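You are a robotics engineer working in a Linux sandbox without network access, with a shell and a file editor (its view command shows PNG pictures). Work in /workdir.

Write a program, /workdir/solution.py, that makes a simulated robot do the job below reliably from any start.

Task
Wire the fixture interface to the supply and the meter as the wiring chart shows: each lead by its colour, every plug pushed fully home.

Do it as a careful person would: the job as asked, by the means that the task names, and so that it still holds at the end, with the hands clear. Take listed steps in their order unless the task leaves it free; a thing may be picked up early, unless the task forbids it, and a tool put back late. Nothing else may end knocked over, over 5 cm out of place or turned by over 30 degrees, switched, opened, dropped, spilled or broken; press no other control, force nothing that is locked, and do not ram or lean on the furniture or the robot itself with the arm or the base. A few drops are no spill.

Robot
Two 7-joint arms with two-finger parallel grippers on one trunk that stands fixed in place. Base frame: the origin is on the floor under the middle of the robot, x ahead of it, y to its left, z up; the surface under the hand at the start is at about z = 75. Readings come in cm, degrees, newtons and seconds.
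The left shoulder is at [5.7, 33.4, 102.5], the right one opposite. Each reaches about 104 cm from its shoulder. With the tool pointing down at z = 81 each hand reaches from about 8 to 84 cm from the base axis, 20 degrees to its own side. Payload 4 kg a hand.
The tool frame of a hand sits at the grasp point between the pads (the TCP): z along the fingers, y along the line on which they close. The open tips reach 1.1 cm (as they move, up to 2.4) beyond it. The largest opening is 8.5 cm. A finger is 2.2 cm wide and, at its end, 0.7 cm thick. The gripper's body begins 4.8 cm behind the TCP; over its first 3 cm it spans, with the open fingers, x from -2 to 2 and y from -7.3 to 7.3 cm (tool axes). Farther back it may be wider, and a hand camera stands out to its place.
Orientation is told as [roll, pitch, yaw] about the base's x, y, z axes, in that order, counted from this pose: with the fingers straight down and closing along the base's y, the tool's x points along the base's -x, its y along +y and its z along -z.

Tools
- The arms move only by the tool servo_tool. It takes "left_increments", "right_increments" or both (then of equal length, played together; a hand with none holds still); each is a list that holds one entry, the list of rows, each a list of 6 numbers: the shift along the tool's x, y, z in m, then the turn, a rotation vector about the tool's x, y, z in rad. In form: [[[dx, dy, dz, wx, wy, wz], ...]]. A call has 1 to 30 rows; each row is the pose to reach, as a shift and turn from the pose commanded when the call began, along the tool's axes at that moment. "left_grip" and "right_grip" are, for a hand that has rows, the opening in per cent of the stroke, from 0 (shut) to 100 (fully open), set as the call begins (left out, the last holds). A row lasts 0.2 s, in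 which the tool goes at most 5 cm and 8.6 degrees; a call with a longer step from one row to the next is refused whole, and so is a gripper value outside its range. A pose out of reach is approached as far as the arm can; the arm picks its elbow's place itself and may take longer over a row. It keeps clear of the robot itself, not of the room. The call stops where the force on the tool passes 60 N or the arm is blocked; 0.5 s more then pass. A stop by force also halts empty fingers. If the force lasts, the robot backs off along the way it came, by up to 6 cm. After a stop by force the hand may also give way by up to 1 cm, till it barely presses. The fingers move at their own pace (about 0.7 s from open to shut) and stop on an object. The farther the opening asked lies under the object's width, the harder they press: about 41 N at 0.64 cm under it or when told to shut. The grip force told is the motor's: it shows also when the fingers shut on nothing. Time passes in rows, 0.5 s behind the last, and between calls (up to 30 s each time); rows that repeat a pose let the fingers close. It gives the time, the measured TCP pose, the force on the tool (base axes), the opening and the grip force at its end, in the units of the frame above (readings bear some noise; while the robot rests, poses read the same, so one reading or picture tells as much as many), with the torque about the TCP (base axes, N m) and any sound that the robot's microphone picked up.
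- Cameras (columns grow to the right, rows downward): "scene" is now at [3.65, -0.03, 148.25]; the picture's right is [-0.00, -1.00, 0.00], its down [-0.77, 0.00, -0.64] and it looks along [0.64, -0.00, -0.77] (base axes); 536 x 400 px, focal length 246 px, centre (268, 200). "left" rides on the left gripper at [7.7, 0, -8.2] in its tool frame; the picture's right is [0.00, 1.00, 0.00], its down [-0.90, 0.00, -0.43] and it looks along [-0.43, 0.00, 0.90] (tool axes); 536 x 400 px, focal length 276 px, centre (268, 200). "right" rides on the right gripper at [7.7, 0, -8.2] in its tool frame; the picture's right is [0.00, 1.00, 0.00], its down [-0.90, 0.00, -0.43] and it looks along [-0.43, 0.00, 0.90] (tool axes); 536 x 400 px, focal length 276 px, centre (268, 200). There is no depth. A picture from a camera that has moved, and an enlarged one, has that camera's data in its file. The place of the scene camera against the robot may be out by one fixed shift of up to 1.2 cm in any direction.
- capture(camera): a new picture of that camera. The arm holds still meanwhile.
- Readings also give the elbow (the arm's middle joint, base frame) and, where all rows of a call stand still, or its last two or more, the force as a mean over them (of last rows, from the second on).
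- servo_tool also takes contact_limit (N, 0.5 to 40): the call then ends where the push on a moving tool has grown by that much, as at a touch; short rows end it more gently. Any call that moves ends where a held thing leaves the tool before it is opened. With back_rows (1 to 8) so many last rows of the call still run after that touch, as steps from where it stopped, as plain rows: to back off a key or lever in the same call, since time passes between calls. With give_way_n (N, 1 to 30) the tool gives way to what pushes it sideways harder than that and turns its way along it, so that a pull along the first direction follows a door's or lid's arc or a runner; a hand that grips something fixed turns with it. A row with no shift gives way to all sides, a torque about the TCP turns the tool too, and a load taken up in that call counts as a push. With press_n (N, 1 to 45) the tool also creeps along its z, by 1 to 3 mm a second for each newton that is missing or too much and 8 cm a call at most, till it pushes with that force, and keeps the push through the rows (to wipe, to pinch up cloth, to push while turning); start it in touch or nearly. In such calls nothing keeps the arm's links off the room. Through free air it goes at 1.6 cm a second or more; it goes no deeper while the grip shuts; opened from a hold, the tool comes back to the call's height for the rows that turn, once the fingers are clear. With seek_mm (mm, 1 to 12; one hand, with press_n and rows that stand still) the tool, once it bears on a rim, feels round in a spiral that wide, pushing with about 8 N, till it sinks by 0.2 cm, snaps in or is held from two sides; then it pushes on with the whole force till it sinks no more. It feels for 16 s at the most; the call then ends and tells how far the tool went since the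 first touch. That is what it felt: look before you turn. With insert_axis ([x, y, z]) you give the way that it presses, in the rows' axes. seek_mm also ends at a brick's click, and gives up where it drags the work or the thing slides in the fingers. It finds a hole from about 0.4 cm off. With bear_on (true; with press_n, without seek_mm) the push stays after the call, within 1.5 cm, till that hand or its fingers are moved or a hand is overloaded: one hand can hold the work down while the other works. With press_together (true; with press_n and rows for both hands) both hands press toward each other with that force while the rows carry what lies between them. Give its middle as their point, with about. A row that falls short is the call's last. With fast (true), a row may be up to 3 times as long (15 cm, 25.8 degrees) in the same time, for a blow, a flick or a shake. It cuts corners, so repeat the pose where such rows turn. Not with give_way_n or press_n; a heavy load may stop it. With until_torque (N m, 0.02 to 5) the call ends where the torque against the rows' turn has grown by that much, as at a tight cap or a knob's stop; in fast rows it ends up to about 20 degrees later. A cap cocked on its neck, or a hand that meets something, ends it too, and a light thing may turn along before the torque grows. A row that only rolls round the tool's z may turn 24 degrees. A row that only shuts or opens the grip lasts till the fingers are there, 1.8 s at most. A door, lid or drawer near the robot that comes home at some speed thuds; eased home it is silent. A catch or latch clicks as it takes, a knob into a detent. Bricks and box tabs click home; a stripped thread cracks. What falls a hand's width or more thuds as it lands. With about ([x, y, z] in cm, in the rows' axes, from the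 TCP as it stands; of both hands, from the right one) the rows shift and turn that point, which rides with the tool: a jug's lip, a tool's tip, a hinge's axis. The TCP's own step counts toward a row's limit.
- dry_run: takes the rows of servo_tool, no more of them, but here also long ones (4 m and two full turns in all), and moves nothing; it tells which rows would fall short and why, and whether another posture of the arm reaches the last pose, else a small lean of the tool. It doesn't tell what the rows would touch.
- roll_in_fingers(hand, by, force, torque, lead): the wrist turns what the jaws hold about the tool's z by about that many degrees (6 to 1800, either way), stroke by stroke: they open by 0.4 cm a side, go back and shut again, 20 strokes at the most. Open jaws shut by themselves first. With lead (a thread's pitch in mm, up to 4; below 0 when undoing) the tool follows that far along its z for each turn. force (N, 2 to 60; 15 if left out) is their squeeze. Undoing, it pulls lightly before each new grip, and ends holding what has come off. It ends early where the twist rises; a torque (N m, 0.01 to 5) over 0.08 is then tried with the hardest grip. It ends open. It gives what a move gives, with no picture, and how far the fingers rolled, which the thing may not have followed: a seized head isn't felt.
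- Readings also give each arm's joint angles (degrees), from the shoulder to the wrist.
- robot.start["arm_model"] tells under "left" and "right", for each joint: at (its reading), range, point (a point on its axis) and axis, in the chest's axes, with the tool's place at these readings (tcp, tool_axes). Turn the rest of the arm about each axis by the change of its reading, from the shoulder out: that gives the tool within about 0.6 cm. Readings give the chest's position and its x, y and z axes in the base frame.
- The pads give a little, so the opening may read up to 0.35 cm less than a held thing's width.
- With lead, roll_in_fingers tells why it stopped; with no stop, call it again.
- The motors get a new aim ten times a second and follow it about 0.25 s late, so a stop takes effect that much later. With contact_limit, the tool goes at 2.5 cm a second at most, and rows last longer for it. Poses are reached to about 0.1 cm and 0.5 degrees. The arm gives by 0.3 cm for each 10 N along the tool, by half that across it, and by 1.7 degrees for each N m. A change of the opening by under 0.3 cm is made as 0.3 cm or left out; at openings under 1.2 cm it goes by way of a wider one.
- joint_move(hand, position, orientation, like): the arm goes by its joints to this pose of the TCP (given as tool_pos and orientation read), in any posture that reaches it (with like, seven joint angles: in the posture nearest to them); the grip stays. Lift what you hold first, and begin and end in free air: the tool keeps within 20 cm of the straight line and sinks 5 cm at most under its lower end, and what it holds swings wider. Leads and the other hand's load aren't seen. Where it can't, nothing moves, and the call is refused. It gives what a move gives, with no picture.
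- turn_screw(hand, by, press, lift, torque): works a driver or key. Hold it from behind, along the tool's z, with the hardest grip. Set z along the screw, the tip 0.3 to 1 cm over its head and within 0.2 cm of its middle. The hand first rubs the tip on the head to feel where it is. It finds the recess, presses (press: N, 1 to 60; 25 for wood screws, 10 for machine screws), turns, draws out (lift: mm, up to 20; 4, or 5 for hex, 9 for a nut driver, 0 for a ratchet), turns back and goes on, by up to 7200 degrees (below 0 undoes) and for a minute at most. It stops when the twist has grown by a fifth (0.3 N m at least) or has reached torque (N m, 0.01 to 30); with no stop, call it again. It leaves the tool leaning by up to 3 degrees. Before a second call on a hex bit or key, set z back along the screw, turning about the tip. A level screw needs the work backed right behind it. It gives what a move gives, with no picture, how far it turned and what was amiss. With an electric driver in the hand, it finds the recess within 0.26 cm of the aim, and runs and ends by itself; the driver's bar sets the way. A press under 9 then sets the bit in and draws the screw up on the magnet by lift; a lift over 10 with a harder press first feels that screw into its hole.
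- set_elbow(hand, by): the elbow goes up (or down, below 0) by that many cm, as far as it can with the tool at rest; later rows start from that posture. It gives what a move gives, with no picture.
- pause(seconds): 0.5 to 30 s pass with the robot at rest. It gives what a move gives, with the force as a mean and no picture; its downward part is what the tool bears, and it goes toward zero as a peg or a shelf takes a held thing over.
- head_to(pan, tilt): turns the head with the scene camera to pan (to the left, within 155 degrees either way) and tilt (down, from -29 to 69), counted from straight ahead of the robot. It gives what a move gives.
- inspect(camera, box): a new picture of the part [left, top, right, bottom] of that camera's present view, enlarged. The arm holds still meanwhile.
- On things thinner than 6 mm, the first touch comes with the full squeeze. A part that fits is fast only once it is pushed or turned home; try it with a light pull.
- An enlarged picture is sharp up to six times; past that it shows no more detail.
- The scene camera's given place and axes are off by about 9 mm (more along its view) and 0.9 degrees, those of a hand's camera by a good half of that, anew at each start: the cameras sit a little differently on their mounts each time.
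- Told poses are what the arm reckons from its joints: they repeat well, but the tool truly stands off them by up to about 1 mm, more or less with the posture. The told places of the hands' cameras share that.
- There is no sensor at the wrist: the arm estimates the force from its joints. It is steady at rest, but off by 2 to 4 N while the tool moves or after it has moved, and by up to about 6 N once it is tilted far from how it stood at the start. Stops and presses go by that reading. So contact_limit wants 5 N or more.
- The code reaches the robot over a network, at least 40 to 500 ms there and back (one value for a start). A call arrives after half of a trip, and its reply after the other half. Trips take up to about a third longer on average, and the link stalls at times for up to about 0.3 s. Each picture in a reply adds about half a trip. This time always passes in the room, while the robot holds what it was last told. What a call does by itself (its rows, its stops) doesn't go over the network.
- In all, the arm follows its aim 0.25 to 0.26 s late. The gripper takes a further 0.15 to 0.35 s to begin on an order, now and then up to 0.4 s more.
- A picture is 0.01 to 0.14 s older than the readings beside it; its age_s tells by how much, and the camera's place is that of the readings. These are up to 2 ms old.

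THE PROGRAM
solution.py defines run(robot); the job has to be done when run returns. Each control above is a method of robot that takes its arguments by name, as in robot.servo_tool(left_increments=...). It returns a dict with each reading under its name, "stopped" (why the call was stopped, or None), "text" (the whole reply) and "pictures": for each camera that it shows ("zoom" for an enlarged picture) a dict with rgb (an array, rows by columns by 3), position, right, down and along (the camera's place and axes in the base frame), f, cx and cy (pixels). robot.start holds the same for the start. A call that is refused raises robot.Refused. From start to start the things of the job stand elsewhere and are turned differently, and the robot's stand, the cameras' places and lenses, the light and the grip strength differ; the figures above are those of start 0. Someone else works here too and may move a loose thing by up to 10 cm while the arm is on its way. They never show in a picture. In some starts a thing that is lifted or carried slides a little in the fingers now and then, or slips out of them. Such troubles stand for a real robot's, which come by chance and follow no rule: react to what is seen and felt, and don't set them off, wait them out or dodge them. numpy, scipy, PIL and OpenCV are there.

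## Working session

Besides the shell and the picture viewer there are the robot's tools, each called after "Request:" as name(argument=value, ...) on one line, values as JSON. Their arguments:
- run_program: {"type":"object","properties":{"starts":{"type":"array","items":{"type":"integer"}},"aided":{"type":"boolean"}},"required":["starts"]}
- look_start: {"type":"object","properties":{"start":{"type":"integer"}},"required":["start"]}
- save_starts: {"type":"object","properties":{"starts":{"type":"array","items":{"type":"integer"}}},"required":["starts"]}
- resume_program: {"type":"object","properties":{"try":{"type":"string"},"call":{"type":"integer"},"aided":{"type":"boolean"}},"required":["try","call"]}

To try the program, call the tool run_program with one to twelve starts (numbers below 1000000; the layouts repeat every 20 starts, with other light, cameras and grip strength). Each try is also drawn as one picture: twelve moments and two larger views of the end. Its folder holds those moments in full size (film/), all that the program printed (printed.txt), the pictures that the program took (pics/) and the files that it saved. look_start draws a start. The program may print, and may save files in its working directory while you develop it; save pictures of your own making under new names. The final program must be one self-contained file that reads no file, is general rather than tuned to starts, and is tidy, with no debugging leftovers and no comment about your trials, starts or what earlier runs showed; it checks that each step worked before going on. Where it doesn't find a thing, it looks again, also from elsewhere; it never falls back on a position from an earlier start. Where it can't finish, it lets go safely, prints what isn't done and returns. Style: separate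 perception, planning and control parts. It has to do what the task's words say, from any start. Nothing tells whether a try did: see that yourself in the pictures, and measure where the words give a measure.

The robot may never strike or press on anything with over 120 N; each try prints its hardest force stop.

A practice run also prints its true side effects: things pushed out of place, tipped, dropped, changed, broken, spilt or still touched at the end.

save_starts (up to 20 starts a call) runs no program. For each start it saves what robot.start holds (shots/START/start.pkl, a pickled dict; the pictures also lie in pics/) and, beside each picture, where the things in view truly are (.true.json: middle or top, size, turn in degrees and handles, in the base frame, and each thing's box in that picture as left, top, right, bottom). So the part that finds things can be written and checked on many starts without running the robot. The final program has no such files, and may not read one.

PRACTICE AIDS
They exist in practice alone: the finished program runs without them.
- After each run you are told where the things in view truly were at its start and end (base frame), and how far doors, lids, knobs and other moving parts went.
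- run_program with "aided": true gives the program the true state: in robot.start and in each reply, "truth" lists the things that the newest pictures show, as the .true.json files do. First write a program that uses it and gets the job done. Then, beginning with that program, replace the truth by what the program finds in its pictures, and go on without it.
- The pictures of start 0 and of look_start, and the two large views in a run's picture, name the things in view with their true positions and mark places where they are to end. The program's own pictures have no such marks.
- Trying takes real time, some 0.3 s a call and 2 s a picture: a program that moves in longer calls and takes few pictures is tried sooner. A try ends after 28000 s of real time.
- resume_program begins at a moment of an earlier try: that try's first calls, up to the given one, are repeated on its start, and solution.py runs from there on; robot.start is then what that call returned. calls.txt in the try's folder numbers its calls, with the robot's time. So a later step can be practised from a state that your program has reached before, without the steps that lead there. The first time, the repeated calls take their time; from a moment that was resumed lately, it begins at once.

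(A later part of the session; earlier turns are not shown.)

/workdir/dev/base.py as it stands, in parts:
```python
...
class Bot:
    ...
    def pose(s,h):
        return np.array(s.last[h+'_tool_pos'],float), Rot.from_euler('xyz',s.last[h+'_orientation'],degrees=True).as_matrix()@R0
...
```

View /workdir/tmp/a.png

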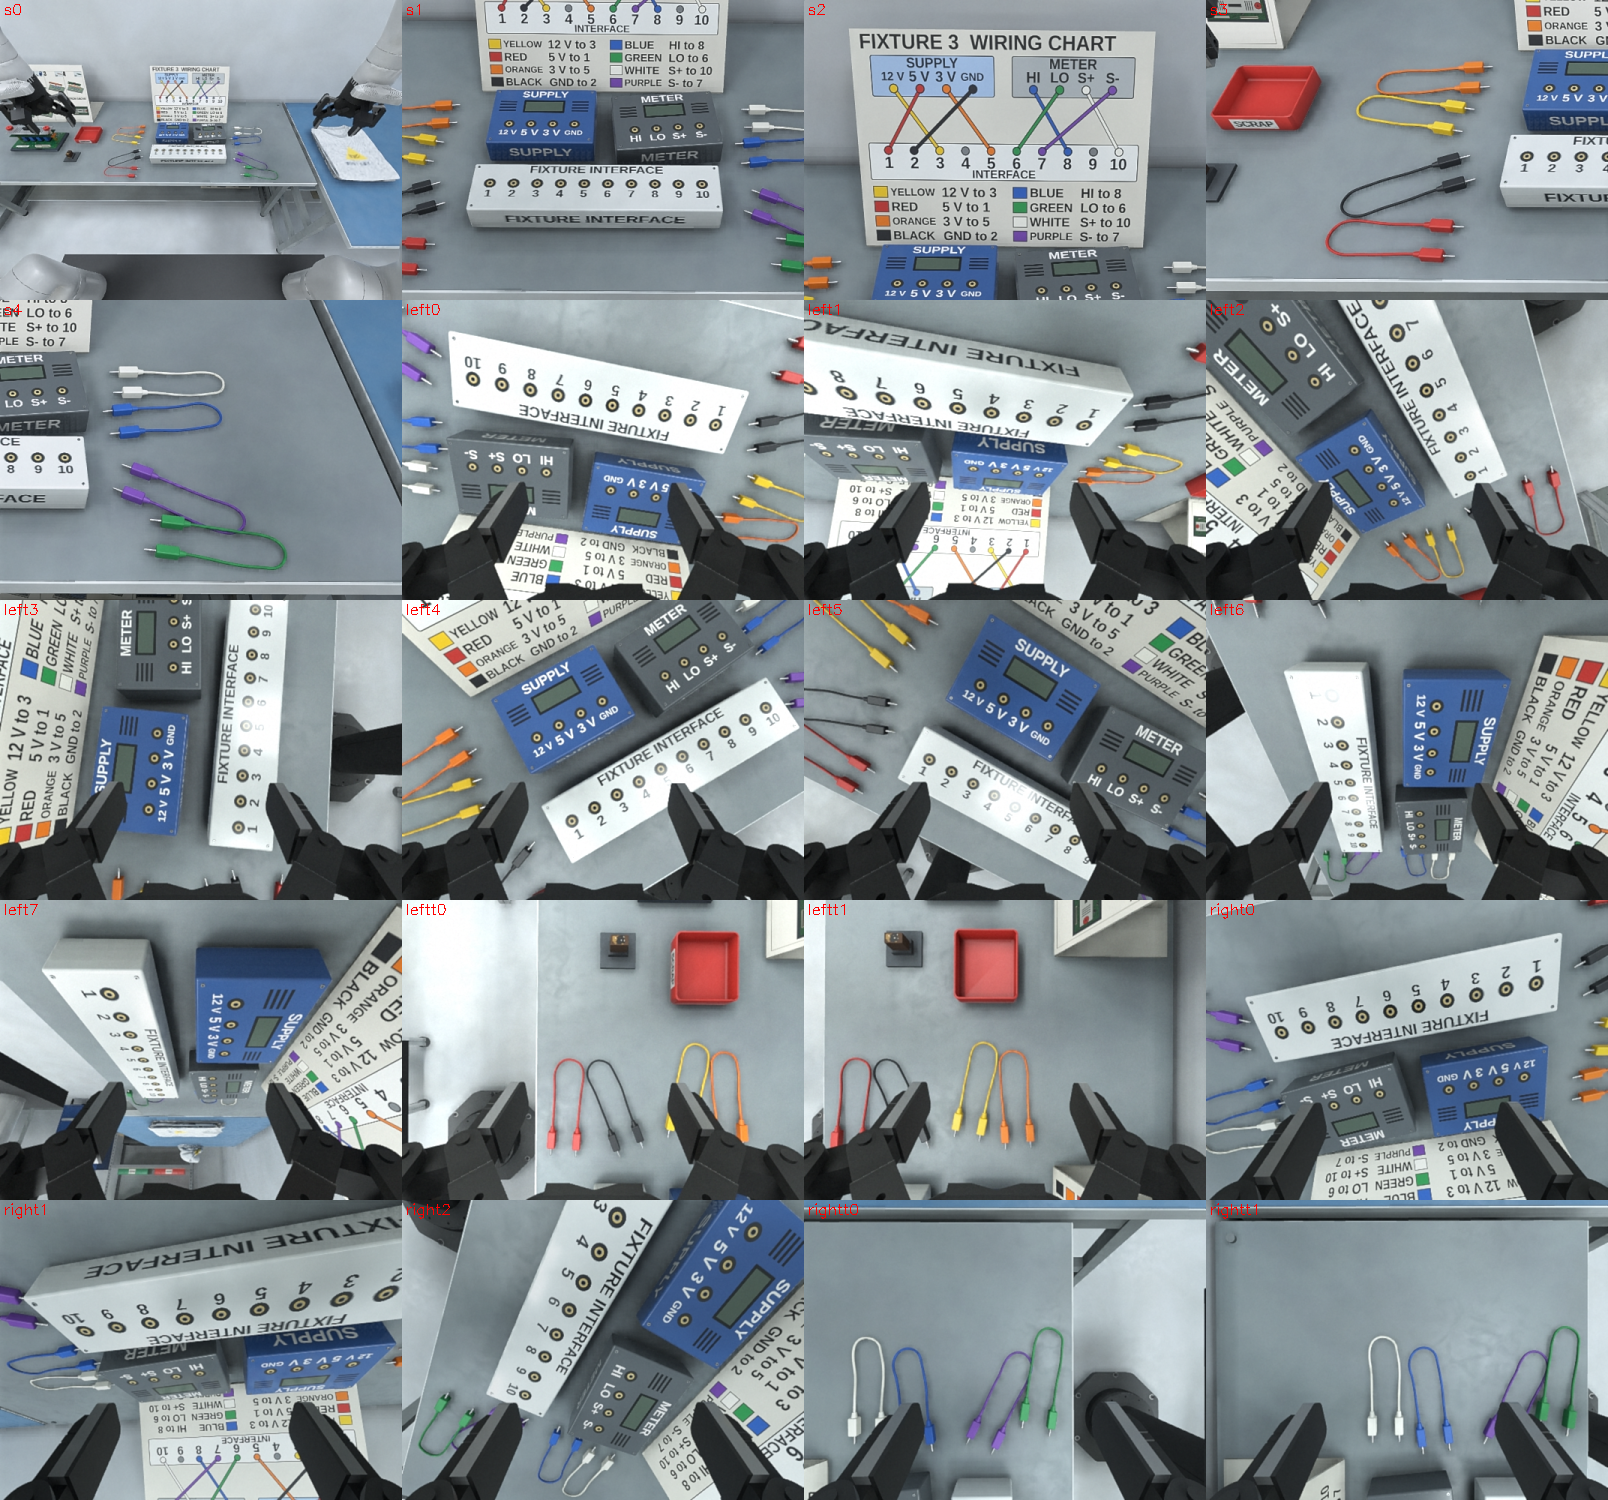

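```bash
cd /workdir; cat > dev/vis0.py <<'E'
import numpy as np, cv2, pickle
from scipy import ndimage as ndi
from scipy.optimize import least_squares
from scipy.spatial.transform import Rotation as Rot
class View:
    def __init__(s,pic):
        s.rgb=pic['rgb']; s.o=np.array(pic['position'],float)
        s.R=Rot.from_matrix(np.column_stack([pic['right'],pic['down'],pic['along']])).as_matrix()
        s.f=pic['f']; s.c=np.array([pic['cx'],pic['cy']])-0.5
    def project(s,P):
        d=(np.asarray(P,float)-s.o)@s.R; return s.c+s.f*d[...,:2]/np.maximum(d[...,2:],1e-3)
    def ray(s,uv):
        uv=np.asarray(uv,float); d=np.concatenate([(uv-s.c)/s.f,np.ones(uv.shape[:-1]+(1,))],-1)@s.R.T; return d/np.linalg.norm(d,axis=-1,keepdims=True)
    def on_level(s,uv,z):
        d=s.ray(uv); return s.o+d*(z-s.o[2])/d[...,2:]
    def sample(s,P):
        uv=s.project(P).astype(np.float32)
        return cv2.remap(s.rgb.astype(np.float32),uv[...,0],uv[...,1],cv2.INTER_LINEAR,borderMode=cv2.BORDER_CONSTANT)
def grid(centre,half,res):
    xs=np.arange(-half[0],half[0]+res/2,res); ys=np.arange(-half[1],half[1]+res/2,res)
    X,Y=np.meshgrid(xs,ys,indexing='ij'); return np.stack([X,Y,0*X],-1)+centre
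def ring_template(res,blur):
    n=int(round(0.7/res)); r=np.hypot(*np.mgrid[-n:n+1,-n:n+1])*res
    from scipy.special import erf
    step=lambda a:0.5+0.5*erf((r-a)/blur/1.414)
    return (step(0.2)-step(0.42)).astype(np.float32),(r<=0.62).astype(np.float32)
def find_rings(v,centre,half,res=0.06):
    G=grid(centre,half,res); im=v.sample(G)
    blur=max(0.05,0.8*np.linalg.norm(v.o-centre)/v.f)
    T,M=ring_template(res,blur); T=(T-(T*M).sum()/M.sum())*M; T/=np.linalg.norm(T); M/=M.sum()
    warm=(im[...,0]+im[...,1])/2
    num=cv2.filter2D(warm,-1,T); mean=cv2.filter2D(warm,-1,M); var=cv2.filter2D(warm**2,-1,M)-mean**2
    ncc=num/np.sqrt((np.maximum(var,0)+25)*(M>0).sum())
    gold=cv2.filter2D(warm-im[...,2],-1,T)/np.sqrt((M>0).sum())
    peaks=np.argwhere((ncc==ndi.maximum_filter(ncc,int(1/res)))&(ncc>0.55)&(gold>2))
    out=[]
    for i,j in peaks:
        if min(i,j)<1 or i>=ncc.shape[0]-1 or j>=ncc.shape[1]-1: continue
        d=[0.5*(a[0]-a[2])/(a[0]-2*a[1]+a[2]-1e-9) for a in (ncc[i-1:i+2,j],ncc[i,j-1:j+2])]
        out.append(np.r_[G[i,j]+[d[0]*res,d[1]*res,0],ncc[i,j],gold[i,j]])
    return np.array(out).reshape(-1,5)
E
cat > tmp/c.py <<'E'
import sys; exec(open('dev/vis0.py').read())
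np.set_printoptions(suppress=True,precision=3,linewidth=200)
d=sys.argv[1]; c=np.array(eval(sys.argv[2]))
def L(n): return pickle.load(open(f'{d}/{n}.pkl','rb'))
def model(x):
    P=[]
    for k,n in enumerate((10,4,4)):
        cx,cy,a=x[3*k:3*k+3]; t=(np.arange(n)-(n-1)/2)*x[12+(k>0)]
        P.append(np.c_[cx+t*np.sin(a),cy-t*np.cos(a),np.full(n,x[9+k])])
    return np.vstack(P)
v=View(L('s1')['pic']); r=find_rings(v,c,(14,24)); print(len(r),r[:,3].min(),r[:,4].min())
front=r[r[:,0]<c[0]]; back=r[r[:,0]>c[0]]; back=back[np.argsort(-back[:,1])]
x0=np.r_[front[:,:2].mean(0),0,back[:4,:2].mean(0),0,back[4:,:2].mean(0),0,79,79,79,3.4,3.4]
for h in ('left','right'):
    obs=[]; P=model(x0)
    for k in range(8):
        v=View(L(f'{h}{k}')['pic']); r=find_rings(v,c,(14,24))
        D=np.linalg.norm(r[:,None,:2]-P[None,:,:2],axis=2)
        best=None
        for i,j in np.argwhere(D<2.5):
            sh=r[i,:2]-P[j,:2]; E=np.linalg.norm(r[:,None,:2]-P[None,:,:2]-sh,axis=2); sc=(E.min(1)<0.9).sum()-0.1*np.linalg.norm(sh)
            if best is None or sc>best[0]: best=(sc,E,sh)
        E=best[1]; ok=E.min(1)<0.9
        obs.append((v,E.argmin(1)[ok],v.project(r[ok,:3]))); print(h,k,len(r),ok.sum(),best[2],r[ok,3].min(),r[ok,4].min(),r[~ok,3:].tolist())
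    def res(x,sel):
        P=model(x); out=[]
        for v,idx,uv in sel:
            R=v.R@Rot.from_rotvec(x[17:20]).as_matrix(); dd=(P[idx]-v.o-v.R@x[14:17])@R
            n=dd[:,:2]/dd[:,2:]; n=n*(1+x[20]*fk+x[21]*fk*(n**2).sum(1)[:,None])
            out.append((v.c+v.f*n-uv).ravel())
        return np.r_[np.concatenate(out),x[20:]*1e-3]
    for fk in (1,0):
      for sel in (obs,obs[::2],obs[1::2],obs[:4]):
        s=least_squares(res,np.r_[x0,np.zeros(8)],args=(sel,),loss='soft_l1',f_scale=0.5)
        print(h,'rms',np.sqrt(np.mean(s.fun**2)).round(3),s.x[:14],s.x[14:17],np.degrees(s.x[17:20]),s.x[20:])
        if fk: break
E
python3 tmp/c.py runs/005_start0 "(65.5,3.5,79.)"
```

```text
25 0.5596055173013584 2.748619623292801
left 0 30 9 [-1.557  0.994] 0.8793375467595047 11.88821099269163 [[0.9053686306495149, 14.199275431121633], [0.6941194838235021, 2.0402213781986496], [0.6982078318189149, 2.113704898138393], [0.742988411363502, 2.341509201622748], [0.7081001089858973, 13.303130933426198], [0.7756893826669722, 12.923960523503874], [0.736407319987445, 2.1902331629480805], [0.7597981749030878, 13.448420977657797], [0.7397309143018274, 12.525114025694142], [0.6760553807840326, 12.239258776410358], [0.8878135476013485, 10.563733959887022], [0.9124283223839649, 11.218908354193347], [0.8757569305732282, 10.551681405799767], [0.9005327795963641, 11.70101382292258], [0.899263049299929, 10.804476828093494], [0.9023207179336064, 11.517098755500616], [0.8826438829828084, 9.996959009486407], [0.6429747532335066, 8.775631049715269], [0.5725554905365515, 8.523093436065121], [0.5834260966079954, 8.437800916838425], [0.71871767187007, 9.212824104327911]]
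left 1 25 9 [-1.129  1.016] 0.6163876828047111 9.031388792480872 [[0.6460400095199483, 2.0557347241175203], [0.6314736789084504, 13.46935966685093], [0.6926089538464064, 12.92324907080477], [0.751675155706024, 12.828875407370003], [0.7218052846410656, 11.752824270874383], [0.5754281564403502, 10.788691832842646], [0.6091809007754406, 10.488847159405754], [0.8031438307059913, 8.889321356293994], [0.7861132046736743, 8.784860929679251], [0.7523171370973439, 9.110079923074421], [0.7360620469791233, 9.391998632685116], [0.7808375303142024, 11.070324639278093], [0.8033163986972937, 11.599492580106572], [0.7767252587239023, 10.656481445723838], [0.7402799853992894, 10.85962474114597], [0.5524589395408211, 5.851040707563056]]
left 2 24 7 [-1.416  1.33 ] 0.8398894862381658 8.929836149894173 [[0.7124044454121202, 9.220382359657414], [0.7586730380237637, 8.420029472936424], [0.7393695549285586, 8.888024049978554], [0.7157629491395028, 7.852719900124286], [0.559686778955146, 7.174724483002809], [0.6468222798018898, 8.880417868683258], [0.8697534166502825, 12.10793584596848], [0.894358757625837, 12.766903828360268], [0.9037273682737191, 13.695404137134455], [0.8849290093390682, 10.140623702429808], [0.8799555918358712, 9.536857343224575], [0.8791676855007129, 8.818535531127072], [0.887108088957903, 8.932312600230077], [0.6132916423571788, 5.14990613837073], [0.5945948195266746, 2.5802645882908686], [0.610546111075478, 5.623664639109259], [0.7018720472100564, 6.308709717906002]]
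left 3 27 9 [-1.45   1.084] 0.7659087657771096 4.0086327202889835 [[0.8862478513457507, 7.508789948635614], [0.7131785690620914, 11.952995330107575], [0.7922194781401187, 13.489258032062448], [0.7418383364029605, 9.208942101098655], [0.7287575161118671, 10.357105289918064], [0.5807552621774443, 11.479589250479577], [0.6871081277790891, 12.520504869880437], [0.9174183582322154, 11.085881573036543], [0.909461099760987, 10.757238352016419], [0.9054075300475063, 11.128322494675759], [0.922289338422529, 11.022399499794565], [0.8908933203146253, 10.816540950517318], [0.8975612080826401, 10.759498309196498], [0.8805778635889207, 11.418479512544367], [0.5709026027864754, 4.926455867563206], [0.5763414047939784, 7.815048438391256], [0.5577471564963293, 8.597871989968477], [0.5880424028277643, 7.339005604334873]]
left 4 28 10 [-1.435 -1.966] 0.8595053565828666 7.4687089676568394 [[0.7219741392053283, 14.829693585166462], [0.781906865224832, 16.910460537003665], [0.7384715831247954, 11.335335398680819], [0.7432455210074874, 11.827886249023722], [0.5807997236964408, 13.373457330369309], [0.6855699875705409, 14.22360860078854], [0.9126073167319262, 10.235318800359293], [0.9048580380553984, 10.373503407007162], [0.9014534823636936, 11.379613206905526], [0.908639405301334, 10.914300831328308], [0.9062824943105063, 11.316878943991876], [0.9035057423173675, 11.400807225812972], [0.8924115233108169, 11.676802120789667], [0.9063223260958851, 12.235167716813072], [0.637436301487647, 12.402585509975331], [0.6116283066823174, 11.648729899481129], [0.5949910955890653, 11.001687219474316], [0.7294897271192803, 14.86514888413643]]
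left 5 25 3 [-0.522  0.047] 0.5720101563838196 9.720849257453759 [[0.8976906093524747, 9.180855832524282], [0.8904987172155717, 8.265390560136114], [0.8758953211784603, 6.574203042205681], [0.8897105242546663, 4.610103177839793], [0.8934393877143973, 8.332542275000296], [0.9075870707354757, 9.275135296646972], [0.8977768739447838, 8.694632035975847], [0.7291690442224451, 11.76001564467264], [0.7736535892753403, 11.455665930451179], [0.7588439365150881, 9.35220686012061], [0.7117519715283601, 8.531320175986464], [0.6729921771560989, 11.082953957574377], [0.8930789298709564, 10.013865307074864], [0.9120938601366088, 10.009794905221455], [0.910513893451154, 10.741317015655987], [0.9070954992082588, 9.992817544994063], [0.8946819393716816, 10.610468387013512], [0.9067715574787008, 10.617347415724359], [0.6391442118884182, 9.314568450777783], [0.604487295842695, 9.037014309293298], [0.6084788679217641, 8.8031058490709], [0.7303128580557956, 10.709177697733061]]
left 6 27 8 [-2.126  1.014] 0.7308352733170558 4.094608597683111 [[0.6662313778723022, 5.287057857824776], [0.7264046922657952, 12.415373479744588], [0.7621476852311058, 14.93348965873814], [0.744927343722544, 7.724321279905553], [0.7289787653867928, 7.952954578651669], [0.5778504504746694, 11.909640509879265], [0.667133668165916, 12.105343712266867], [0.8540478495575062, 7.455322749624923], [0.8719811909155132, 7.072393456626846], [0.7963618181013329, 6.616853020212927], [0.7593439559601746, 6.075584599331398], [0.9002155604989343, 10.691313707138494], [0.9036813708768329, 11.099387605982942], [0.8996679718947863, 12.028987733041108], [0.9178260127259611, 12.657126924781492], [0.6461643808865428, 9.372687773709442], [0.6199574770507912, 7.322051380780622], [0.613405320302122, 8.01095160773958], [0.7333488992721672, 11.865979955041587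]]
left 7 22 6 [-2.187  0.582] 0.609428644736974 5.060631632434417 [[0.6880530371750916, 9.150319555526165], [0.7430098654330876, 10.811569044721143], [0.5711277771910461, 6.011422473161009], [0.6030955242439595, 6.29215832035734], [0.5862717867524805, 9.815136158364245], [0.6425074811200686, 8.715150133503657], [0.7219404539825457, 6.089737632816007], [0.6866507528350292, 4.970389104620055], [0.6439723981263087, 3.4925659206269253], [0.6268226537896666, 3.353179653017767], [0.8318396067227819, 10.942819259904576], [0.8308749457846697, 10.270335328849326], [0.8872884459129975, 10.611601257687695], [0.8696509927698711, 11.49008916853708], [0.5918155824114332, 7.046296115632894], [0.7405944866659933, 9.579416427158764]]
left rms 9.343 [59.644  7.374  0.007 70.317 18.862 -0.393 71.46   6.09   0.013 79.817 78.954 79.171  3.361  3.506] [ 0.168  0.269 -0.655] [ 0.1    0.248 -0.735] [0.006 0.007]
left rms 9.366 [59.645  7.377  0.007 69.435 18.973  0.121 71.458  6.087  0.013 79.829 79.013 79.173  3.361  3.506] [ 0.157  0.289 -0.479] [ 0.139  0.275 -0.719] [0. 0.]
left rms 7.009 [60.184  6.365  0.038 69.876 19.052 -0.049 72.746  6.508 -0.005 83.334 79.002 79.     2.74   3.4  ] [ 0.056 -1.324  0.721] [-6.032 -0.511 -2.873] [0. 0.]
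left rms 1.002 [60.233  7.658  0.004 69.805 18.337 -0.334 70.911  6.598  0.011 79.846 78.916 79.226  3.061  3.209] [0.048 0.367 1.88 ] [ 0.332  0.297 -0.556] [0. 0.]
left rms 0.084 [59.558  7.394  0.004 69.935 19.131  0.04  72.61   6.801  0.188 79.843 79.017 78.89   3.381  3.823] [ 0.186  0.388 -0.675] [ 0.445  0.296 -0.595] [0. 0.]
right 0 24 8 [-1.711  1.307] 0.6514560243836074 5.738767522214253 [[0.6908852545075349, 5.5149197964145475], [0.7125001785648281, 5.569770237955203], [0.7304138059616828, 6.592024064692986], [0.7060014544496733, 6.380746576042079], [0.5608268201665786, 3.3284537796397697], [0.5609184139264417, 3.3860033619953183], [0.6875746654687827, 7.198562693126435], [0.6569139101242444, 5.68476900603106], [0.6557506089710978, 7.718085120184141], [0.6943440649897865, 5.622427653405939], [0.7103062961384796, 6.143640297067613], [0.708034703833943, 6.055377194271489], [0.7060307892247613, 5.647964756385963], [0.7392372022136234, 5.64931081497695], [0.703484635222023, 5.69633114527869], [0.7026287421628863, 6.047778449763989]]
right 1 9 5 [1.498 0.149] 0.5633744981193995 4.905605180358986 [[0.5665987314499261, 3.363830992337885], [0.5585504440479804, 3.8490359489583352], [0.5716084638060542, 4.492237528068768], [0.5677235635775637, 5.9130060892496275]]
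right 2 21 7 [-2.015  0.507] 0.6189757178689285 5.359982172637785 [[0.6794177086355518, 4.896222019935441], [0.6051474197140317, 5.947822650778936], [0.6661954977938601, 6.9667795015940435], [0.667995839304007, 10.506480609578661], [0.6335569543043991, 6.969805447917061], [0.6580085158593505, 10.786660763464718], [0.6950473956791061, 5.429106288887288], [0.686460953895919, 5.695144151315551], [0.7103372719088146, 5.588398978228077], [0.7073397874303101, 5.836978981306381], [0.6744711445412002, 5.618939799929845], [0.6753072722269483, 5.800553181529099], [0.6700584877303254, 5.998831991423212], [0.6787140248947694, 6.751918307535456]]
right 3 25 6 [-2.408  0.379] 0.5574386355576074 2.792990184787513 [[0.7306349592634743, 5.408087034493037], [0.7173955979611312, 5.204816487368627], [0.730824817346862, 5.601465001229909], [0.7234889980399078, 4.948573700776806], [0.727508007197243, 4.817684582956333], [0.7002484021806735, 6.249964878489764], [0.7379412784956006, 9.410101426798896], [0.6903112092267053, 9.348349646184007], [0.7081335325825815, 8.137933106728392], [0.6809377484339832, 9.658124083947413], [0.708720600161225, 5.782123168752317], [0.7189584949450516, 6.622914002266267], [0.7216131800143578, 6.272617747269762], [0.7150936962738459, 6.413008187808753], [0.7420764883841362, 7.055863956286694], [0.7159722804685585, 6.113917108868472], [0.7343411321545917, 6.249500079252544], [0.7074099927594825, 6.853075974059238], [0.5504676710523324, 6.385164027992611]]
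right 4 24 5 [-0.776 -0.566] 0.6668448414031172 6.017942470283283 [[0.6742128752533706, 5.099602053102395], [0.7063201162116641, 5.311518279193962], [0.7040560163991443, 4.717197879953657], [0.7401949064150866, 4.981028669026164], [0.6780061691356216, 5.379455401480326], [0.6998245129840638, 5.80939882745698], [0.6755364700965096, 4.175173798801128], [0.7208357754235606, 5.97362210710619], [0.688922104450249, 5.495195782561347], [0.7030755973349171, 5.640995246756938], [0.6685835543646805, 6.78057431668594], [0.7397426524059322, 6.037476019737943], [0.7305881949173445, 6.08666995785036], [0.7330423709162117, 6.682069930785645], [0.7489732469263921, 7.037067061978667], [0.6913983559679956, 5.836164653042773], [0.6841477173095474, 5.899696304870053], [0.6843560609574459, 5.895623424087379], [0.5689927168496989, 6.617005061207857]]
right 5 22 5 [-1.025 -0.113] 0.6514779739435705 6.002821828075502 [[0.719799589167446, 6.126516680013575], [0.739639578980271, 5.486651326539184], [0.7367698245453789, 4.32364430927994], [0.6895480023505814, 3.956308307669536], [0.6900515322151699, 5.4872607299835385], [0.7056994493844827, 5.322564387999558], [0.7111575270456395, 3.5124461070238318], [0.7231211878332584, 5.939991300075388], [0.6556944199660365, 7.059776532976887], [0.692157592283586, 6.50919890639489], [0.7057207734814371, 6.793878316897229], [0.7038518510418955, 6.929158031601196], [0.7118143703022958, 6.837138524658584], [0.6691925907291704, 5.786810823992753], [0.6648808945024766, 5.396283612796931], [0.6428222823613505, 5.131928530184841], [0.5540068331030682, 7.366753912219428]]
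right 6 24 5 [-0.725  1.111] 0.6201196998075037 4.438738102977629 [[0.6394082139171612, 6.320548670921575], [0.6403167451826804, 5.333514644873568], [0.6463182575322325, 4.771438918049959], [0.701589414873304, 4.2754419428735915], [0.6467017063480215, 2.5210291274575662], [0.6521759873522226, 2.055023064840978], [0.6618024496209455, 3.289214808301398], [0.6268208050422557, 3.7151907079891475], [0.5708035622768021, 3.9874721669266173], [0.5645213800817277, 4.560564668559518], [0.667663279965419, 5.686436085961887], [0.591938080258784, 4.528811237292204], [0.6628263080332405, 5.494490940340284], [0.6368077545081173, 5.042541232966963], [0.6497412241490227, 5.475879139417389], [0.6307386393334553, 5.968830749991495], [0.7375517964280267, 6.7968600556483505], [0.7458572329913002, 7.682830614484652], [0.7076456185982397, 7.589222113883067]]
right 7 8 3 [-0.85  -0.473] 0.604373777111128 2.2192062684670684 [[0.5727676865594368, 4.172558528426374], [0.5689174978422696, 4.799759858594768], [0.5734519395739404, 5.999721100719652], [0.5721108248740197, 5.7435316111070325], [0.6269788781331026, 4.885510566580642]]
right rms 3.369 [59.382  7.472  0.007 69.746 19.714 -0.047 72.174  6.431  0.323 79.898 79.897 79.787  3.533  4.478] [-0.151  0.215  4.55 ] [ 1.12   0.374 -0.865] [-0.137 -0.11 ]
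right rms 3.178 [59.209  7.729  0.016 69.539 18.548 -0.03  71.978  7.647  0.29  79.55  79.714 78.997  3.651  3.767] [ 0.216  0.076 -0.025] [ 0.754 -0.196 -1.112] [0. 0.]
right rms 1.305 [59.908  7.232 -0.084 71.706 18.238 -0.089 73.857  7.168  0.724 77.069 77.055 77.075  3.378  3.504] [ 0.022 -1.253  4.248] [-0.267 -1.381  4.628] [0. 0.]
right rms 1.666 [ 45.782   3.73    0.379  53.626  45.107   0.506  70.367  21.384   0.317 101.239  74.168  76.251   5.691   8.663] [-17.608   3.945 -37.99 ] [  0.661  15.261 -23.147] [0. 0.]
right rms 1.705 [58.724  8.209  0.056 73.924 23.251  0.088 70.495  7.334  0.133 78.712 76.14  80.032  3.941  4.453] [-0.145 -0.015 -1.468] [ 0.977  1.252 -2.964] [0. 0.]
```

```bash
cd /workdir; cat > tmp/p.py <<'E'
exec(open('dev/vis0.py').read())
np.set_printoptions(suppress=True,precision=0,linewidth=200)
v=View(pickle.load(open('runs/002_start0/l1z.pkl','rb'))['pic'])
for uv in [(226,70),(208,297)]:
    c=v.on_level(uv,79.); r=find_rings(v,c,(1.5,1.5),0.03); c=r[np.argmax(r[:,3]),:3]
    G=grid(c,(1,1),0.01); im=v.sample(G); rr=np.linalg.norm(G-c,axis=-1)
    print([(round(a,2),im[abs(rr-a)<0.02].mean(0).astype(int).tolist()) for a in np.arange(0.05,0.95,0.05).tolist()])
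E
python3 tmp/p.py
```

```text
[(0.05, [34, 38, 42]), (0.1, [33, 37, 41]), (0.15, [35, 40, 44]), (0.2, [96, 101, 100]), (0.25, [181, 181, 166]), (0.3, [221, 213, 170]), (0.35, [243, 226, 160]), (0.4, [246, 229, 159]), (0.45, [194, 182, 131]), (0.5, [94, 91, 69]), (0.55, [58, 62, 59]), (0.6, [58, 64, 68]), (0.65, [57, 64, 70]), (0.7, [57, 64, 70]), (0.75, [54, 62, 67]), (0.8, [73, 79, 83]), (0.85, [174, 179, 181]), (0.9, [249, 250, 250])]
[(0.05, [53, 57, 57]), (0.1, [50, 54, 55]), (0.15, [65, 69, 69]), (0.2, [118, 120, 112]), (0.25, [183, 181, 159]), (0.3, [225, 216, 175]), (0.35, [245, 232, 175]), (0.4, [244, 230, 170]), (0.45, [198, 187, 139]), (0.5, [120, 115, 87]), (0.55, [76, 77, 65]), (0.6, [69, 73, 72]), (0.65, [69, 75, 77]), (0.7, [68, 75, 80]), (0.75, [65, 74, 85]), (0.8, [64, 79, 101]), (0.85, [74, 97, 134]), (0.9, [84, 116, 168])]
```

```bash
cd /workdir; mkdir -p parts; cat > parts/p10_geometry.py <<'E'
# ============================================================================
# Geometry
# ============================================================================

def unit(v):
    v = np.asarray(v, float)
    return v / np.linalg.norm(v, axis=-1, keepdims=True)


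def level(azimuth):
    """The level unit vector with this azimuth (degrees from the base's x)."""
    a = np.radians(azimuth)
    return np.array([np.cos(a), np.sin(a), 0.0])


def azimuth_of(v):
    return float(np.degrees(np.arctan2(v[1], v[0])))


def wrap(degrees):
    return (degrees + 180.0) % 360.0 - 180.0


def turned(axis, degrees):
    return Rotation.from_rotvec(unit(axis) * np.radians(degrees)).as_matrix()


def angle_between(a, b):
    return float(np.degrees(np.arccos(np.clip(unit(a) @ unit(b), -1.0, 1.0))))


def axes_from(z, x):
    """Axes (as columns) with this z, and their x as near to the given one as may be."""
    z = unit(z)
    x = unit(np.asarray(x, float) - z * (z @ x))
    return np.column_stack([x, np.cross(z, x), z])


def leaning(azimuth, lean):
    """Tool axes with the camera toward `azimuth`, the hand leaning `lean` degrees that way."""
    side, t = level(azimuth), np.radians(lean)
    return axes_from(-side * np.sin(t) - UP * np.cos(t), side * np.cos(t) - UP * np.sin(t))


@dataclass
class Pose:
    at: np.ndarray
    axes: np.ndarray

    def shifted(self, shift):
        return Pose(self.at + shift, self.axes)

    def to_base(self, points):
        return self.at + np.asarray(points, float) @ self.axes.T

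    def to_tool(self, points):
        return (np.asarray(points, float) - self.at) @ self.axes

    def toward(self, other, share):
        turn = Rotation.from_matrix(self.axes.T @ other.axes).as_rotvec()
        return Pose(self.at + (other.at - self.at) * share,
                    self.axes @ Rotation.from_rotvec(turn * share).as_matrix())

    def gap(self, other):
        """Distance (cm) and angle (degrees) to another pose."""
        return (float(np.linalg.norm(other.at - self.at)),
                float(np.degrees(Rotation.from_matrix(self.axes.T @ other.axes).magnitude())))


def plane_grid(centre, half, step, first=(1, 0, 0), second=(0, 1, 0)):
    """Points of a rectangle, `step` apart, as an array of rows and columns."""
    a, b = (np.arange(-round(h / step), round(h / step) + 1) * step for h in half)
    return (np.asarray(centre, float) + a[:, None, None] * np.asarray(first, float)
            + b[None, :, None] * np.asarray(second, float))


class View:
    """A picture and its pinhole camera, put right by `mount` (a shift and a turn in its own axes)."""

    def __init__(self, picture, mount=np.zeros(6)):
        self.picture = picture
        self.rgb = np.asarray(picture["rgb"], np.float32)
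        told = Rotation.from_matrix(np.column_stack([picture[k] for k in ("right", "down", "along")]))
        self.told = Pose(np.asarray(picture["position"], float), told.as_matrix())
        self.f = float(picture["f"])
        self.centre = np.array([picture["cx"], picture["cy"]], float) - 0.5
        self.size = np.array(self.rgb.shape[1::-1])
        self.remount(mount)

    def remount(self, mount):
        self.at = self.told.to_base(mount[:3])
        self.axes = self.told.axes @ Rotation.from_rotvec(mount[3:]).as_matrix()
        return self

    def project(self, points):
        d = (np.asarray(points, float) - self.at) @ self.axes
        return self.centre + self.f * d[..., :2] / np.maximum(d[..., 2:], 1e-3)

    def ray(self, pixels):
        flat = (np.asarray(pixels, float) - self.centre) / self.f
        return unit(np.concatenate([flat, np.ones(flat.shape[:-1] + (1,))], -1) @ self.axes.T)

    def on_plane(self, pixels, point, normal=UP):
        d = self.ray(pixels)
        return self.at + d * ((np.asarray(point) - self.at) @ normal / (d @ normal))[..., None]

    def shows(self, points):
        pixels = self.project(points)
        return np.all((pixels >= 0) & (pixels <= self.size - 1), axis=-1)

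    def sample(self, points, image=None):
        """The picture's values at a grid of points; zero where it doesn't show them."""
        pixels = np.clip(self.project(points), -1e4, 1e4).astype(np.float32)
        return cv2.remap(self.rgb if image is None else image, pixels[..., 0], pixels[..., 1],
                         cv2.INTER_LINEAR, borderMode=cv2.BORDER_CONSTANT)

    def pixel_size(self, point):
        return float(np.linalg.norm(np.asarray(point) - self.at)) / self.f


E
cat > parts/p20_sockets.py <<'E'
# ============================================================================
# Perception: sockets, and the cameras' mounts
# ============================================================================

def peak_offset(three):
    """Where the parabola through three values peaks, counted from the middle one."""
    bend = three[0] - 2 * three[1] + three[2]
    return float(np.clip(0.5 * (three[0] - three[2]) / bend, -1, 1)) if bend < 0 else 0.0


def find_rings(view, centre, half, step=0.06):
    """Sockets (brass rings in dark collars) on the level of `centre`: rows of x, y, z, match."""
    grid = plane_grid(centre, half, step)
    image = view.sample(grid)
    blur = max(0.04, 0.9 * view.pixel_size(centre)) * np.sqrt(2)
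    n = int(np.ceil(COLLAR_RADIUS / step))
    radius = np.hypot(*np.mgrid[-n:n + 1, -n:n + 1]) * step
    inside = (radius <= COLLAR_RADIUS - 0.1 - 0.7 * blur).astype(np.float32)
    ring = erf((radius - HOLE_RADIUS) / blur) - erf((radius - BRASS_RADIUS) / blur)
    ring = (ring - (ring * inside).sum() / inside.sum()) * inside
    ring = (ring / np.linalg.norm(ring) / np.sqrt(inside.sum())).astype(np.float32)
    inside /= inside.sum()
    warm = image[..., :2].mean(-1)
    spread = cv2.filter2D(warm ** 2, -1, inside) - cv2.filter2D(warm, -1, inside) ** 2
    match = cv2.filter2D(warm, -1, ring) / np.sqrt(np.maximum(spread, 0) + 16)
    brass = cv2.filter2D(warm - image[..., 2], -1, ring)
    peaks = (match == ndimage.maximum_filter(match, int(1.2 / step))) & (match > 0.5) & (brass > 2)
    found = []
    for i, j in np.argwhere(peaks[1:-1, 1:-1]) + 1:
        fine = [peak_offset(match[i - 1:i + 2, j]), peak_offset(match[i, j - 1:j + 2]), 0]
        found.append(np.r_[grid[i, j] + np.array(fine) * step, match[i, j]])
    return np.array(found).reshape(-1, 4)


@dataclass
class Row:
    """A row of sockets, counted from the robot's left; `heading` points to the box's back."""
    middle: np.ndarray
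    heading: float
    count: int

    @property
    def back(self):
        return level(self.heading)

    @property
    def left(self):
        return level(self.heading + 90)

    def sockets(self):
        return self.middle - np.outer(np.arange(self.count) - (self.count - 1) / 2, self.left) * SOCKET_PITCH


def find_row(rings, count, needed):
    """The best row of `count` evenly spaced rings that runs across the bench, or None."""
    best, best_score = None, 0.0
    slots = np.arange(count)
    for a, b in permutations(rings, 2):
        span = b[:3] - a[:3]
        apart = int(round(np.linalg.norm(span) / SOCKET_PITCH))
        if not 1 <= apart < count or span[1] > -abs(span[0]) \
                or abs(np.linalg.norm(span) / apart / SOCKET_PITCH - 1) > 0.08:
            continue
        for first in range(count - apart):
            points = a[:3] + np.outer(slots - first, span / apart)
            gaps = np.linalg.norm(points[:, None] - rings[None, :, :3], axis=2)
            near = gaps.min(1) < 0.35
            score = (rings[gaps.argmin(1), 3] - gaps.min(1))[near].sum()
            if near.sum() >= needed and score > best_score:
                best, best_score = Row(points.mean(0), azimuth_of(span) + 90, count), score
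    return best


def find_rows(view, centre, half):
    """The socket rows of the interface, the supply and the meter in one picture, or None."""
    rings = find_rings(view, centre, half, 0.08)
    interface = find_row(rings, SOCKET_COUNTS["interface"], SOCKET_COUNTS["interface"] - 1)
    if interface is None:
        return None
    offset = rings[:, :3] - interface.middle
    behind = (offset @ interface.back > 6) & (offset @ interface.back < 20) & (np.abs(offset @ interface.left) < 22)
    rows = {"interface": interface}
    for box, sign in (("supply", 1), ("meter", -1)):
        rows[box] = find_row(rings[behind & (sign * offset @ interface.left > 0)], SOCKET_COUNTS[box],
                             SOCKET_COUNTS[box])
    return rows if all(rows.values()) else None


def match_sockets(view, rows, slack):
    """Indices of the sockets (all rows in a line) that the view shows, and their pixels."""
    sockets = np.vstack([row.sockets() for row in rows.values()])
    low, high = sockets.min(0), sockets.max(0)
    rings = find_rings(view, (low + high) / 2, (high - low)[:2] / 2 + slack + 1)
    best, best_score = (np.zeros(0, int), np.zeros((0, 2))), 0.0
    offsets = rings[:, None, :2] - sockets[None, :, :2]
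    for shift in offsets[np.linalg.norm(offsets, axis=2) < slack]:
        gaps = np.linalg.norm(offsets - shift, axis=2)
        near = gaps.min(1) < 0.7
        score = rings[near, 3].sum() - 0.3 * np.linalg.norm(shift)
        if score > best_score:
            best, best_score = (gaps.argmin(1)[near], view.project(rings[near, :3])), score
    return best


def adjust(rows, mounts, sightings):
    """Socket rows and camera mounts that explain the sightings (camera, view, indices, pixels) best."""
    cameras = list(mounts)
    spread = np.tile([0.6, 0.6, 0.6, 0.012, 0.012, 0.012], len(cameras))

    def unpack(x):
        new_rows = {box: Row(np.r_[x[3 * k:3 * k + 2], x[9]], x[3 * k + 2], row.count)
                    for k, (box, row) in enumerate(rows.items())}
        return new_rows, dict(zip(cameras, x[10:].reshape(-1, 6)))

    def misses(x):
        new_rows, new_mounts = unpack(x)
        sockets = np.vstack([row.sockets() for row in new_rows.values()])
        return np.concatenate([(view.remount(new_mounts[camera]).project(sockets[indices]) - pixels).ravel()
                               * view.pixel_size(sockets[0]) for camera, view, indices, pixels in sightings])

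    first = np.concatenate([[*row.middle[:2], row.heading] for row in rows.values()]
                           + [[rows["interface"].middle[2]]] + list(mounts.values()))
    fit = least_squares(lambda x: np.r_[misses(x) / 0.06, x[10:] / spread], first, loss="soft_l1",
                        x_scale=np.r_[np.ones(10), spread])
    return (*unpack(fit.x), float(np.median(np.abs(misses(fit.x)))))


E
cat > parts/p00_head.py <<'E'
"""Wires the fixture interface to the supply and the meter as the wiring chart shows."""

from dataclasses import dataclass, field
from itertools import permutations, product

import cv2
import numpy as np
from scipy import ndimage
from scipy.optimize import least_squares, linear_sum_assignment, minimize
from scipy.spatial.transform import Rotation
from scipy.special import erf

UP = np.array([0.0, 0.0, 1.0])

# Sockets and boxes (all lengths in cm)
SOCKET_COUNTS = {"interface": 10, "supply": 4, "meter": 4}
SOCKET_PITCH = 3.4
HOLE_RADIUS, BRASS_RADIUS, COLLAR_RADIUS = 0.21, 0.47, 0.83
BOX_HEIGHT = 4.0
BENCH_GUESS = 75.0


E
cat > tmp/c.py <<'E'
import sys,pickle,time
for f in ('p00_head','p10_geometry','p20_sockets'): exec(open(f'parts/{f}.py').read())
np.set_printoptions(suppress=True,precision=3,linewidth=200)
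for d in sys.argv[1:]:
  def L(n): return pickle.load(open(f'{d}/{n}.pkl','rb'))['pic']
  v=View(L('s1')); c=v.on_plane([268,200],[0,0,79.]); t=time.time()
  rows0=find_rows(v,c,(20,28)); print(rows0, time.time()-t)
  for SOCKET_PITCH,ks in ((3.4,range(8)),(3.4,(0,1,3,4)),(3.4,(0,3,5,6)),(3.4,(0,1,2)),(3.38,range(8)),(3.42,range(8))):
    S=[('scene',v,*match_sockets(v,rows0,1))]
    for h in ('left','right'):
        for k in ks:
            w=View(L(f'{h}{k}')); S.append((h,w,*match_sockets(w,rows0,3.0)))
    rows,m,err=adjust(rows0,{c:np.zeros(6) for c in ('scene','left','right')},S)
    print(SOCKET_PITCH,[len(s[2]) for s in S],'err %.4f'%err,[(r.middle,round(float(r.heading),2)) for r in rows.values()])
    print('   ',[(c,x[:3],np.degrees(x[3:])) for c,x in m.items()])
E
python3 tmp/c.py runs/005_start0 runs/005_start11 | sed 's/array//g'
```

```text
{'interface': Row(middle=([61.37 ,  6.164, 79.   ]), heading=-0.43000161413101523, count=10), 'supply': Row(middle=([73.786, 15.353, 79.   ]), heading=-0.5549307160147094, count=4), 'meter': Row(middle=([72.898, -4.638, 79.   ]), heading=5.04464126228352, count=4)} 0.1614995002746582
3.4 [18, 17, 16, 14, 17, 18, 15, 14, 13, 7, 5, 6, 8, 8, 7, 4, 4] err 0.2155 [(([59.539,  4.387, 79.652]), -0.66), (([71.495, 13.01 , 79.652]), -0.9), (([70.625, -6.035, 79.652]), 5.27)]
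    [('scene', ([ 0.267, -0.367,  0.221]), ([-0.892,  0.886,  0.143])), ('left', ([ 0.112, -0.26 , -0.131]), ([-0.97 ,  0.478,  0.136])), ('right', ([ 3.67 ,  1.643, -2.023]), ([ 2.545, -6.475, -2.84 ]))]
3.4 [0, 17, 16, 17, 18, 7, 5, 8, 8] err 0.0297 [(([59.563,  4.007, 79.924]), 0.34), (([71.441, 13.03 , 79.924]), 0.4), (([70.916, -6.505, 79.924]), 6.16)]
    [('scene', ([-0.,  0.,  0.]), ([ 0., -0.,  0.])), ('left', ([ 0.218,  0.507, -0.8  ]), ([ 0.606,  0.255, -0.759])), ('right', ([15.166, -4.3  ,  5.583]), ([-12.673, -29.661,   0.667]))]
3.4 [18, 17, 17, 15, 14, 7, 8, 7, 4] err 0.1750 [(([59.241,  4.42 , 80.878]), -0.46), (([71.393, 13.203, 80.878]), -0.02), (([70.673, -6.045, 80.878]), 7.35)]
    [('scene', ([ 0.33 ,  0.495, -1.042]), ([ 0.05 ,  0.825, -0.08 ])), ('left', ([ 0.601, -0.135, -1.766]), ([-1.023, -0.142, -0.1  ])), ('right', ([ 3.049, -3.924, -3.041]), ([-6.194, -6.55 , -5.526]))]
3.4 [0, 17, 16, 14, 7, 5, 6] err 0.0188 [(([59.51 ,  4.035, 79.786]), -0.06), (([71.508, 13.01 , 79.786]), -0.08), (([70.802, -6.618, 79.786]), 5.36)]
    [('scene', ([-0.,  0., -0.]), ([ 0., -0., -0.])), ('left', ([ 0.288,  0.345, -0.764]), ([ 0.405,  0.102, -0.342])), ('right', ([-2.309, -0.745, -1.105]), ([-2.924,  0.284,  0.16 ]))]
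3.38 [18, 17, 16, 14, 17, 18, 15, 14, 13, 6, 6, 5, 8, 8, 7, 5, 4] err 0.2375 [(([59.634,  4.43 , 79.714]), -0.14), (([71.409, 13.047, 79.714]), -0.66), (([70.685, -5.853, 79.714]), 5.84)]
    [('scene', ([ 0.322, -0.819,  0.744]), ([-1.099,  0.8  , -0.215])), ('left', ([ 0.073, -0.187,  0.093]), ([-0.866,  0.578, -0.265])), ('right', ([ 2.289,  1.201, -1.102]), ([ 1.658, -3.993, -2.35 ]))]
3.42 [0, 17, 16, 14, 17, 18, 15, 14, 13, 7, 5, 7, 8, 8, 6, 4, 4] err 0.3260 [(([59.574,  4.523, 79.623]), -0.59), (([71.434, 13.01 , 79.623]), -1.22), (([70.657, -5.675, 79.623]), 5.18)]
    [('scene', ([-0.,  0., -0.]), ([0., 0., 0.])), ('left', ([-0.01 , -0.478,  0.139]), ([-1.485,  0.761,  0.084])), ('right', ([ 3.985,  1.427, -1.701]), ([ 2.178, -7.346, -3.038]))]
{'interface': Row(middle=([45.842, -6.373, 79.   ]), heading=-0.12195981009344337, count=10), 'supply': Row(middle=([56.346,  4.703, 79.   ]), heading=-5.14801477522596, count=4), 'meter': Row(middle=([ 56.996, -16.941,  79.   ]), heading=6.23158035248278, count=4)} 0.12787699699401855
3.4 [18, 18, 13, 17, 17, 18, 18, 18, 10, 13, 3, 11, 14, 15, 14, 9, 3] err 0.0197 [(([44.502, -5.97 , 79.78 ]), -0.11), (([54.714,  4.824, 79.78 ]), -5.04), (([ 55.35 , -16.313,  79.78 ]), 6.15)]
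    [('scene', ([-0.374,  0.446,  0.535]), ([-0.274,  0.095, -0.   ])), ('left', ([ 0.165, -0.249, -0.436]), ([ 0.317, -0.331,  0.168])), ('right', ([-0.095, -0.513,  0.551]), ([ 0.186,  0.007, -0.196]))]
3.4 [18, 18, 13, 17, 18, 13, 3, 14, 15] err 0.0152 [(([44.512, -5.979, 79.789]), -0.06), (([54.713,  4.821, 79.789]), -5.08), (([ 55.356, -16.297,  79.789]), 6.23)]
    [('scene', ([-0.291,  0.392,  0.558]), ([-0.308,  0.036, -0.031])), ('left', ([ 0.117, -0.274, -0.417]), ([ 0.247, -0.243,  0.141])), ('right', ([-0.107, -0.447,  0.585]), ([ 0.354,  0.049, -0.274]))]
3.4 [18, 18, 17, 18, 18, 13, 14, 14, 9] err 0.0112 [(([44.509, -5.99 , 79.722]), -0.1), (([54.701,  4.795, 79.722]), -5.04), (([ 55.343, -16.313,  79.722]), 6.21)]
    [('scene', ([-0.345,  0.367,  0.638]), ([-0.36 ,  0.088, -0.014])), ('left', ([ 0.157, -0.266, -0.335]), ([ 0.283, -0.299,  0.145])), ('right', ([-0.092, -0.545,  0.636]), ([ 0.157, -0.013, -0.238]))]
3.4 [18, 18, 13, 17, 13, 3, 11] err 0.0119 [(([44.466, -5.959, 79.875]), 0.07), (([54.632,  4.856, 79.875]), -4.82), (([ 55.338, -16.242,  79.875]), 6.4)]
    [('scene', ([-0.249,  0.382,  0.485]), ([-0.314, -0.026, -0.147])), ('left', ([ 0.167, -0.204, -0.496]), ([ 0.378, -0.268,  0.027])), ('right', ([-0.073, -0.326,  0.505]), ([ 0.636,  0.073, -0.484]))]
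3.38 [18, 18, 13, 17, 17, 18, 18, 18, 10, 11, 3, 11, 13, 15, 14, 8, 3] err 0.0278 [(([44.541, -5.977, 79.76 ]), -0.1), (([54.713,  4.771, 79.76 ]), -4.98), (([ 55.347, -16.288,  79.76 ]), 6.12)]
    [('scene', ([-0.365,  0.601,  0.957]), ([-0.194,  0.116, -0.007])), ('left', ([ 0.158, -0.26 , -0.295]), ([ 0.305, -0.314,  0.158])), ('right', ([-0.056, -0.533,  0.66 ]), ([ 0.144, -0.067, -0.152]))]
3.42 [18, 18, 14, 17, 17, 18, 18, 18, 12, 13, 3, 12, 14, 17, 14, 9, 3] err 0.0152 [(([44.46 , -5.96 , 79.807]), -0.11), (([54.71 ,  4.882, 79.807]), -5.06), (([ 55.354, -16.341,  79.807]), 6.17)]
    [('scene', ([-0.419,  0.289,  0.108]), ([-0.354,  0.096, -0.007])), ('left', ([ 0.175, -0.234, -0.586]), ([ 0.331, -0.353,  0.174])), ('right', ([-0.134, -0.483,  0.424]), ([ 0.239,  0.092, -0.248]))]
```

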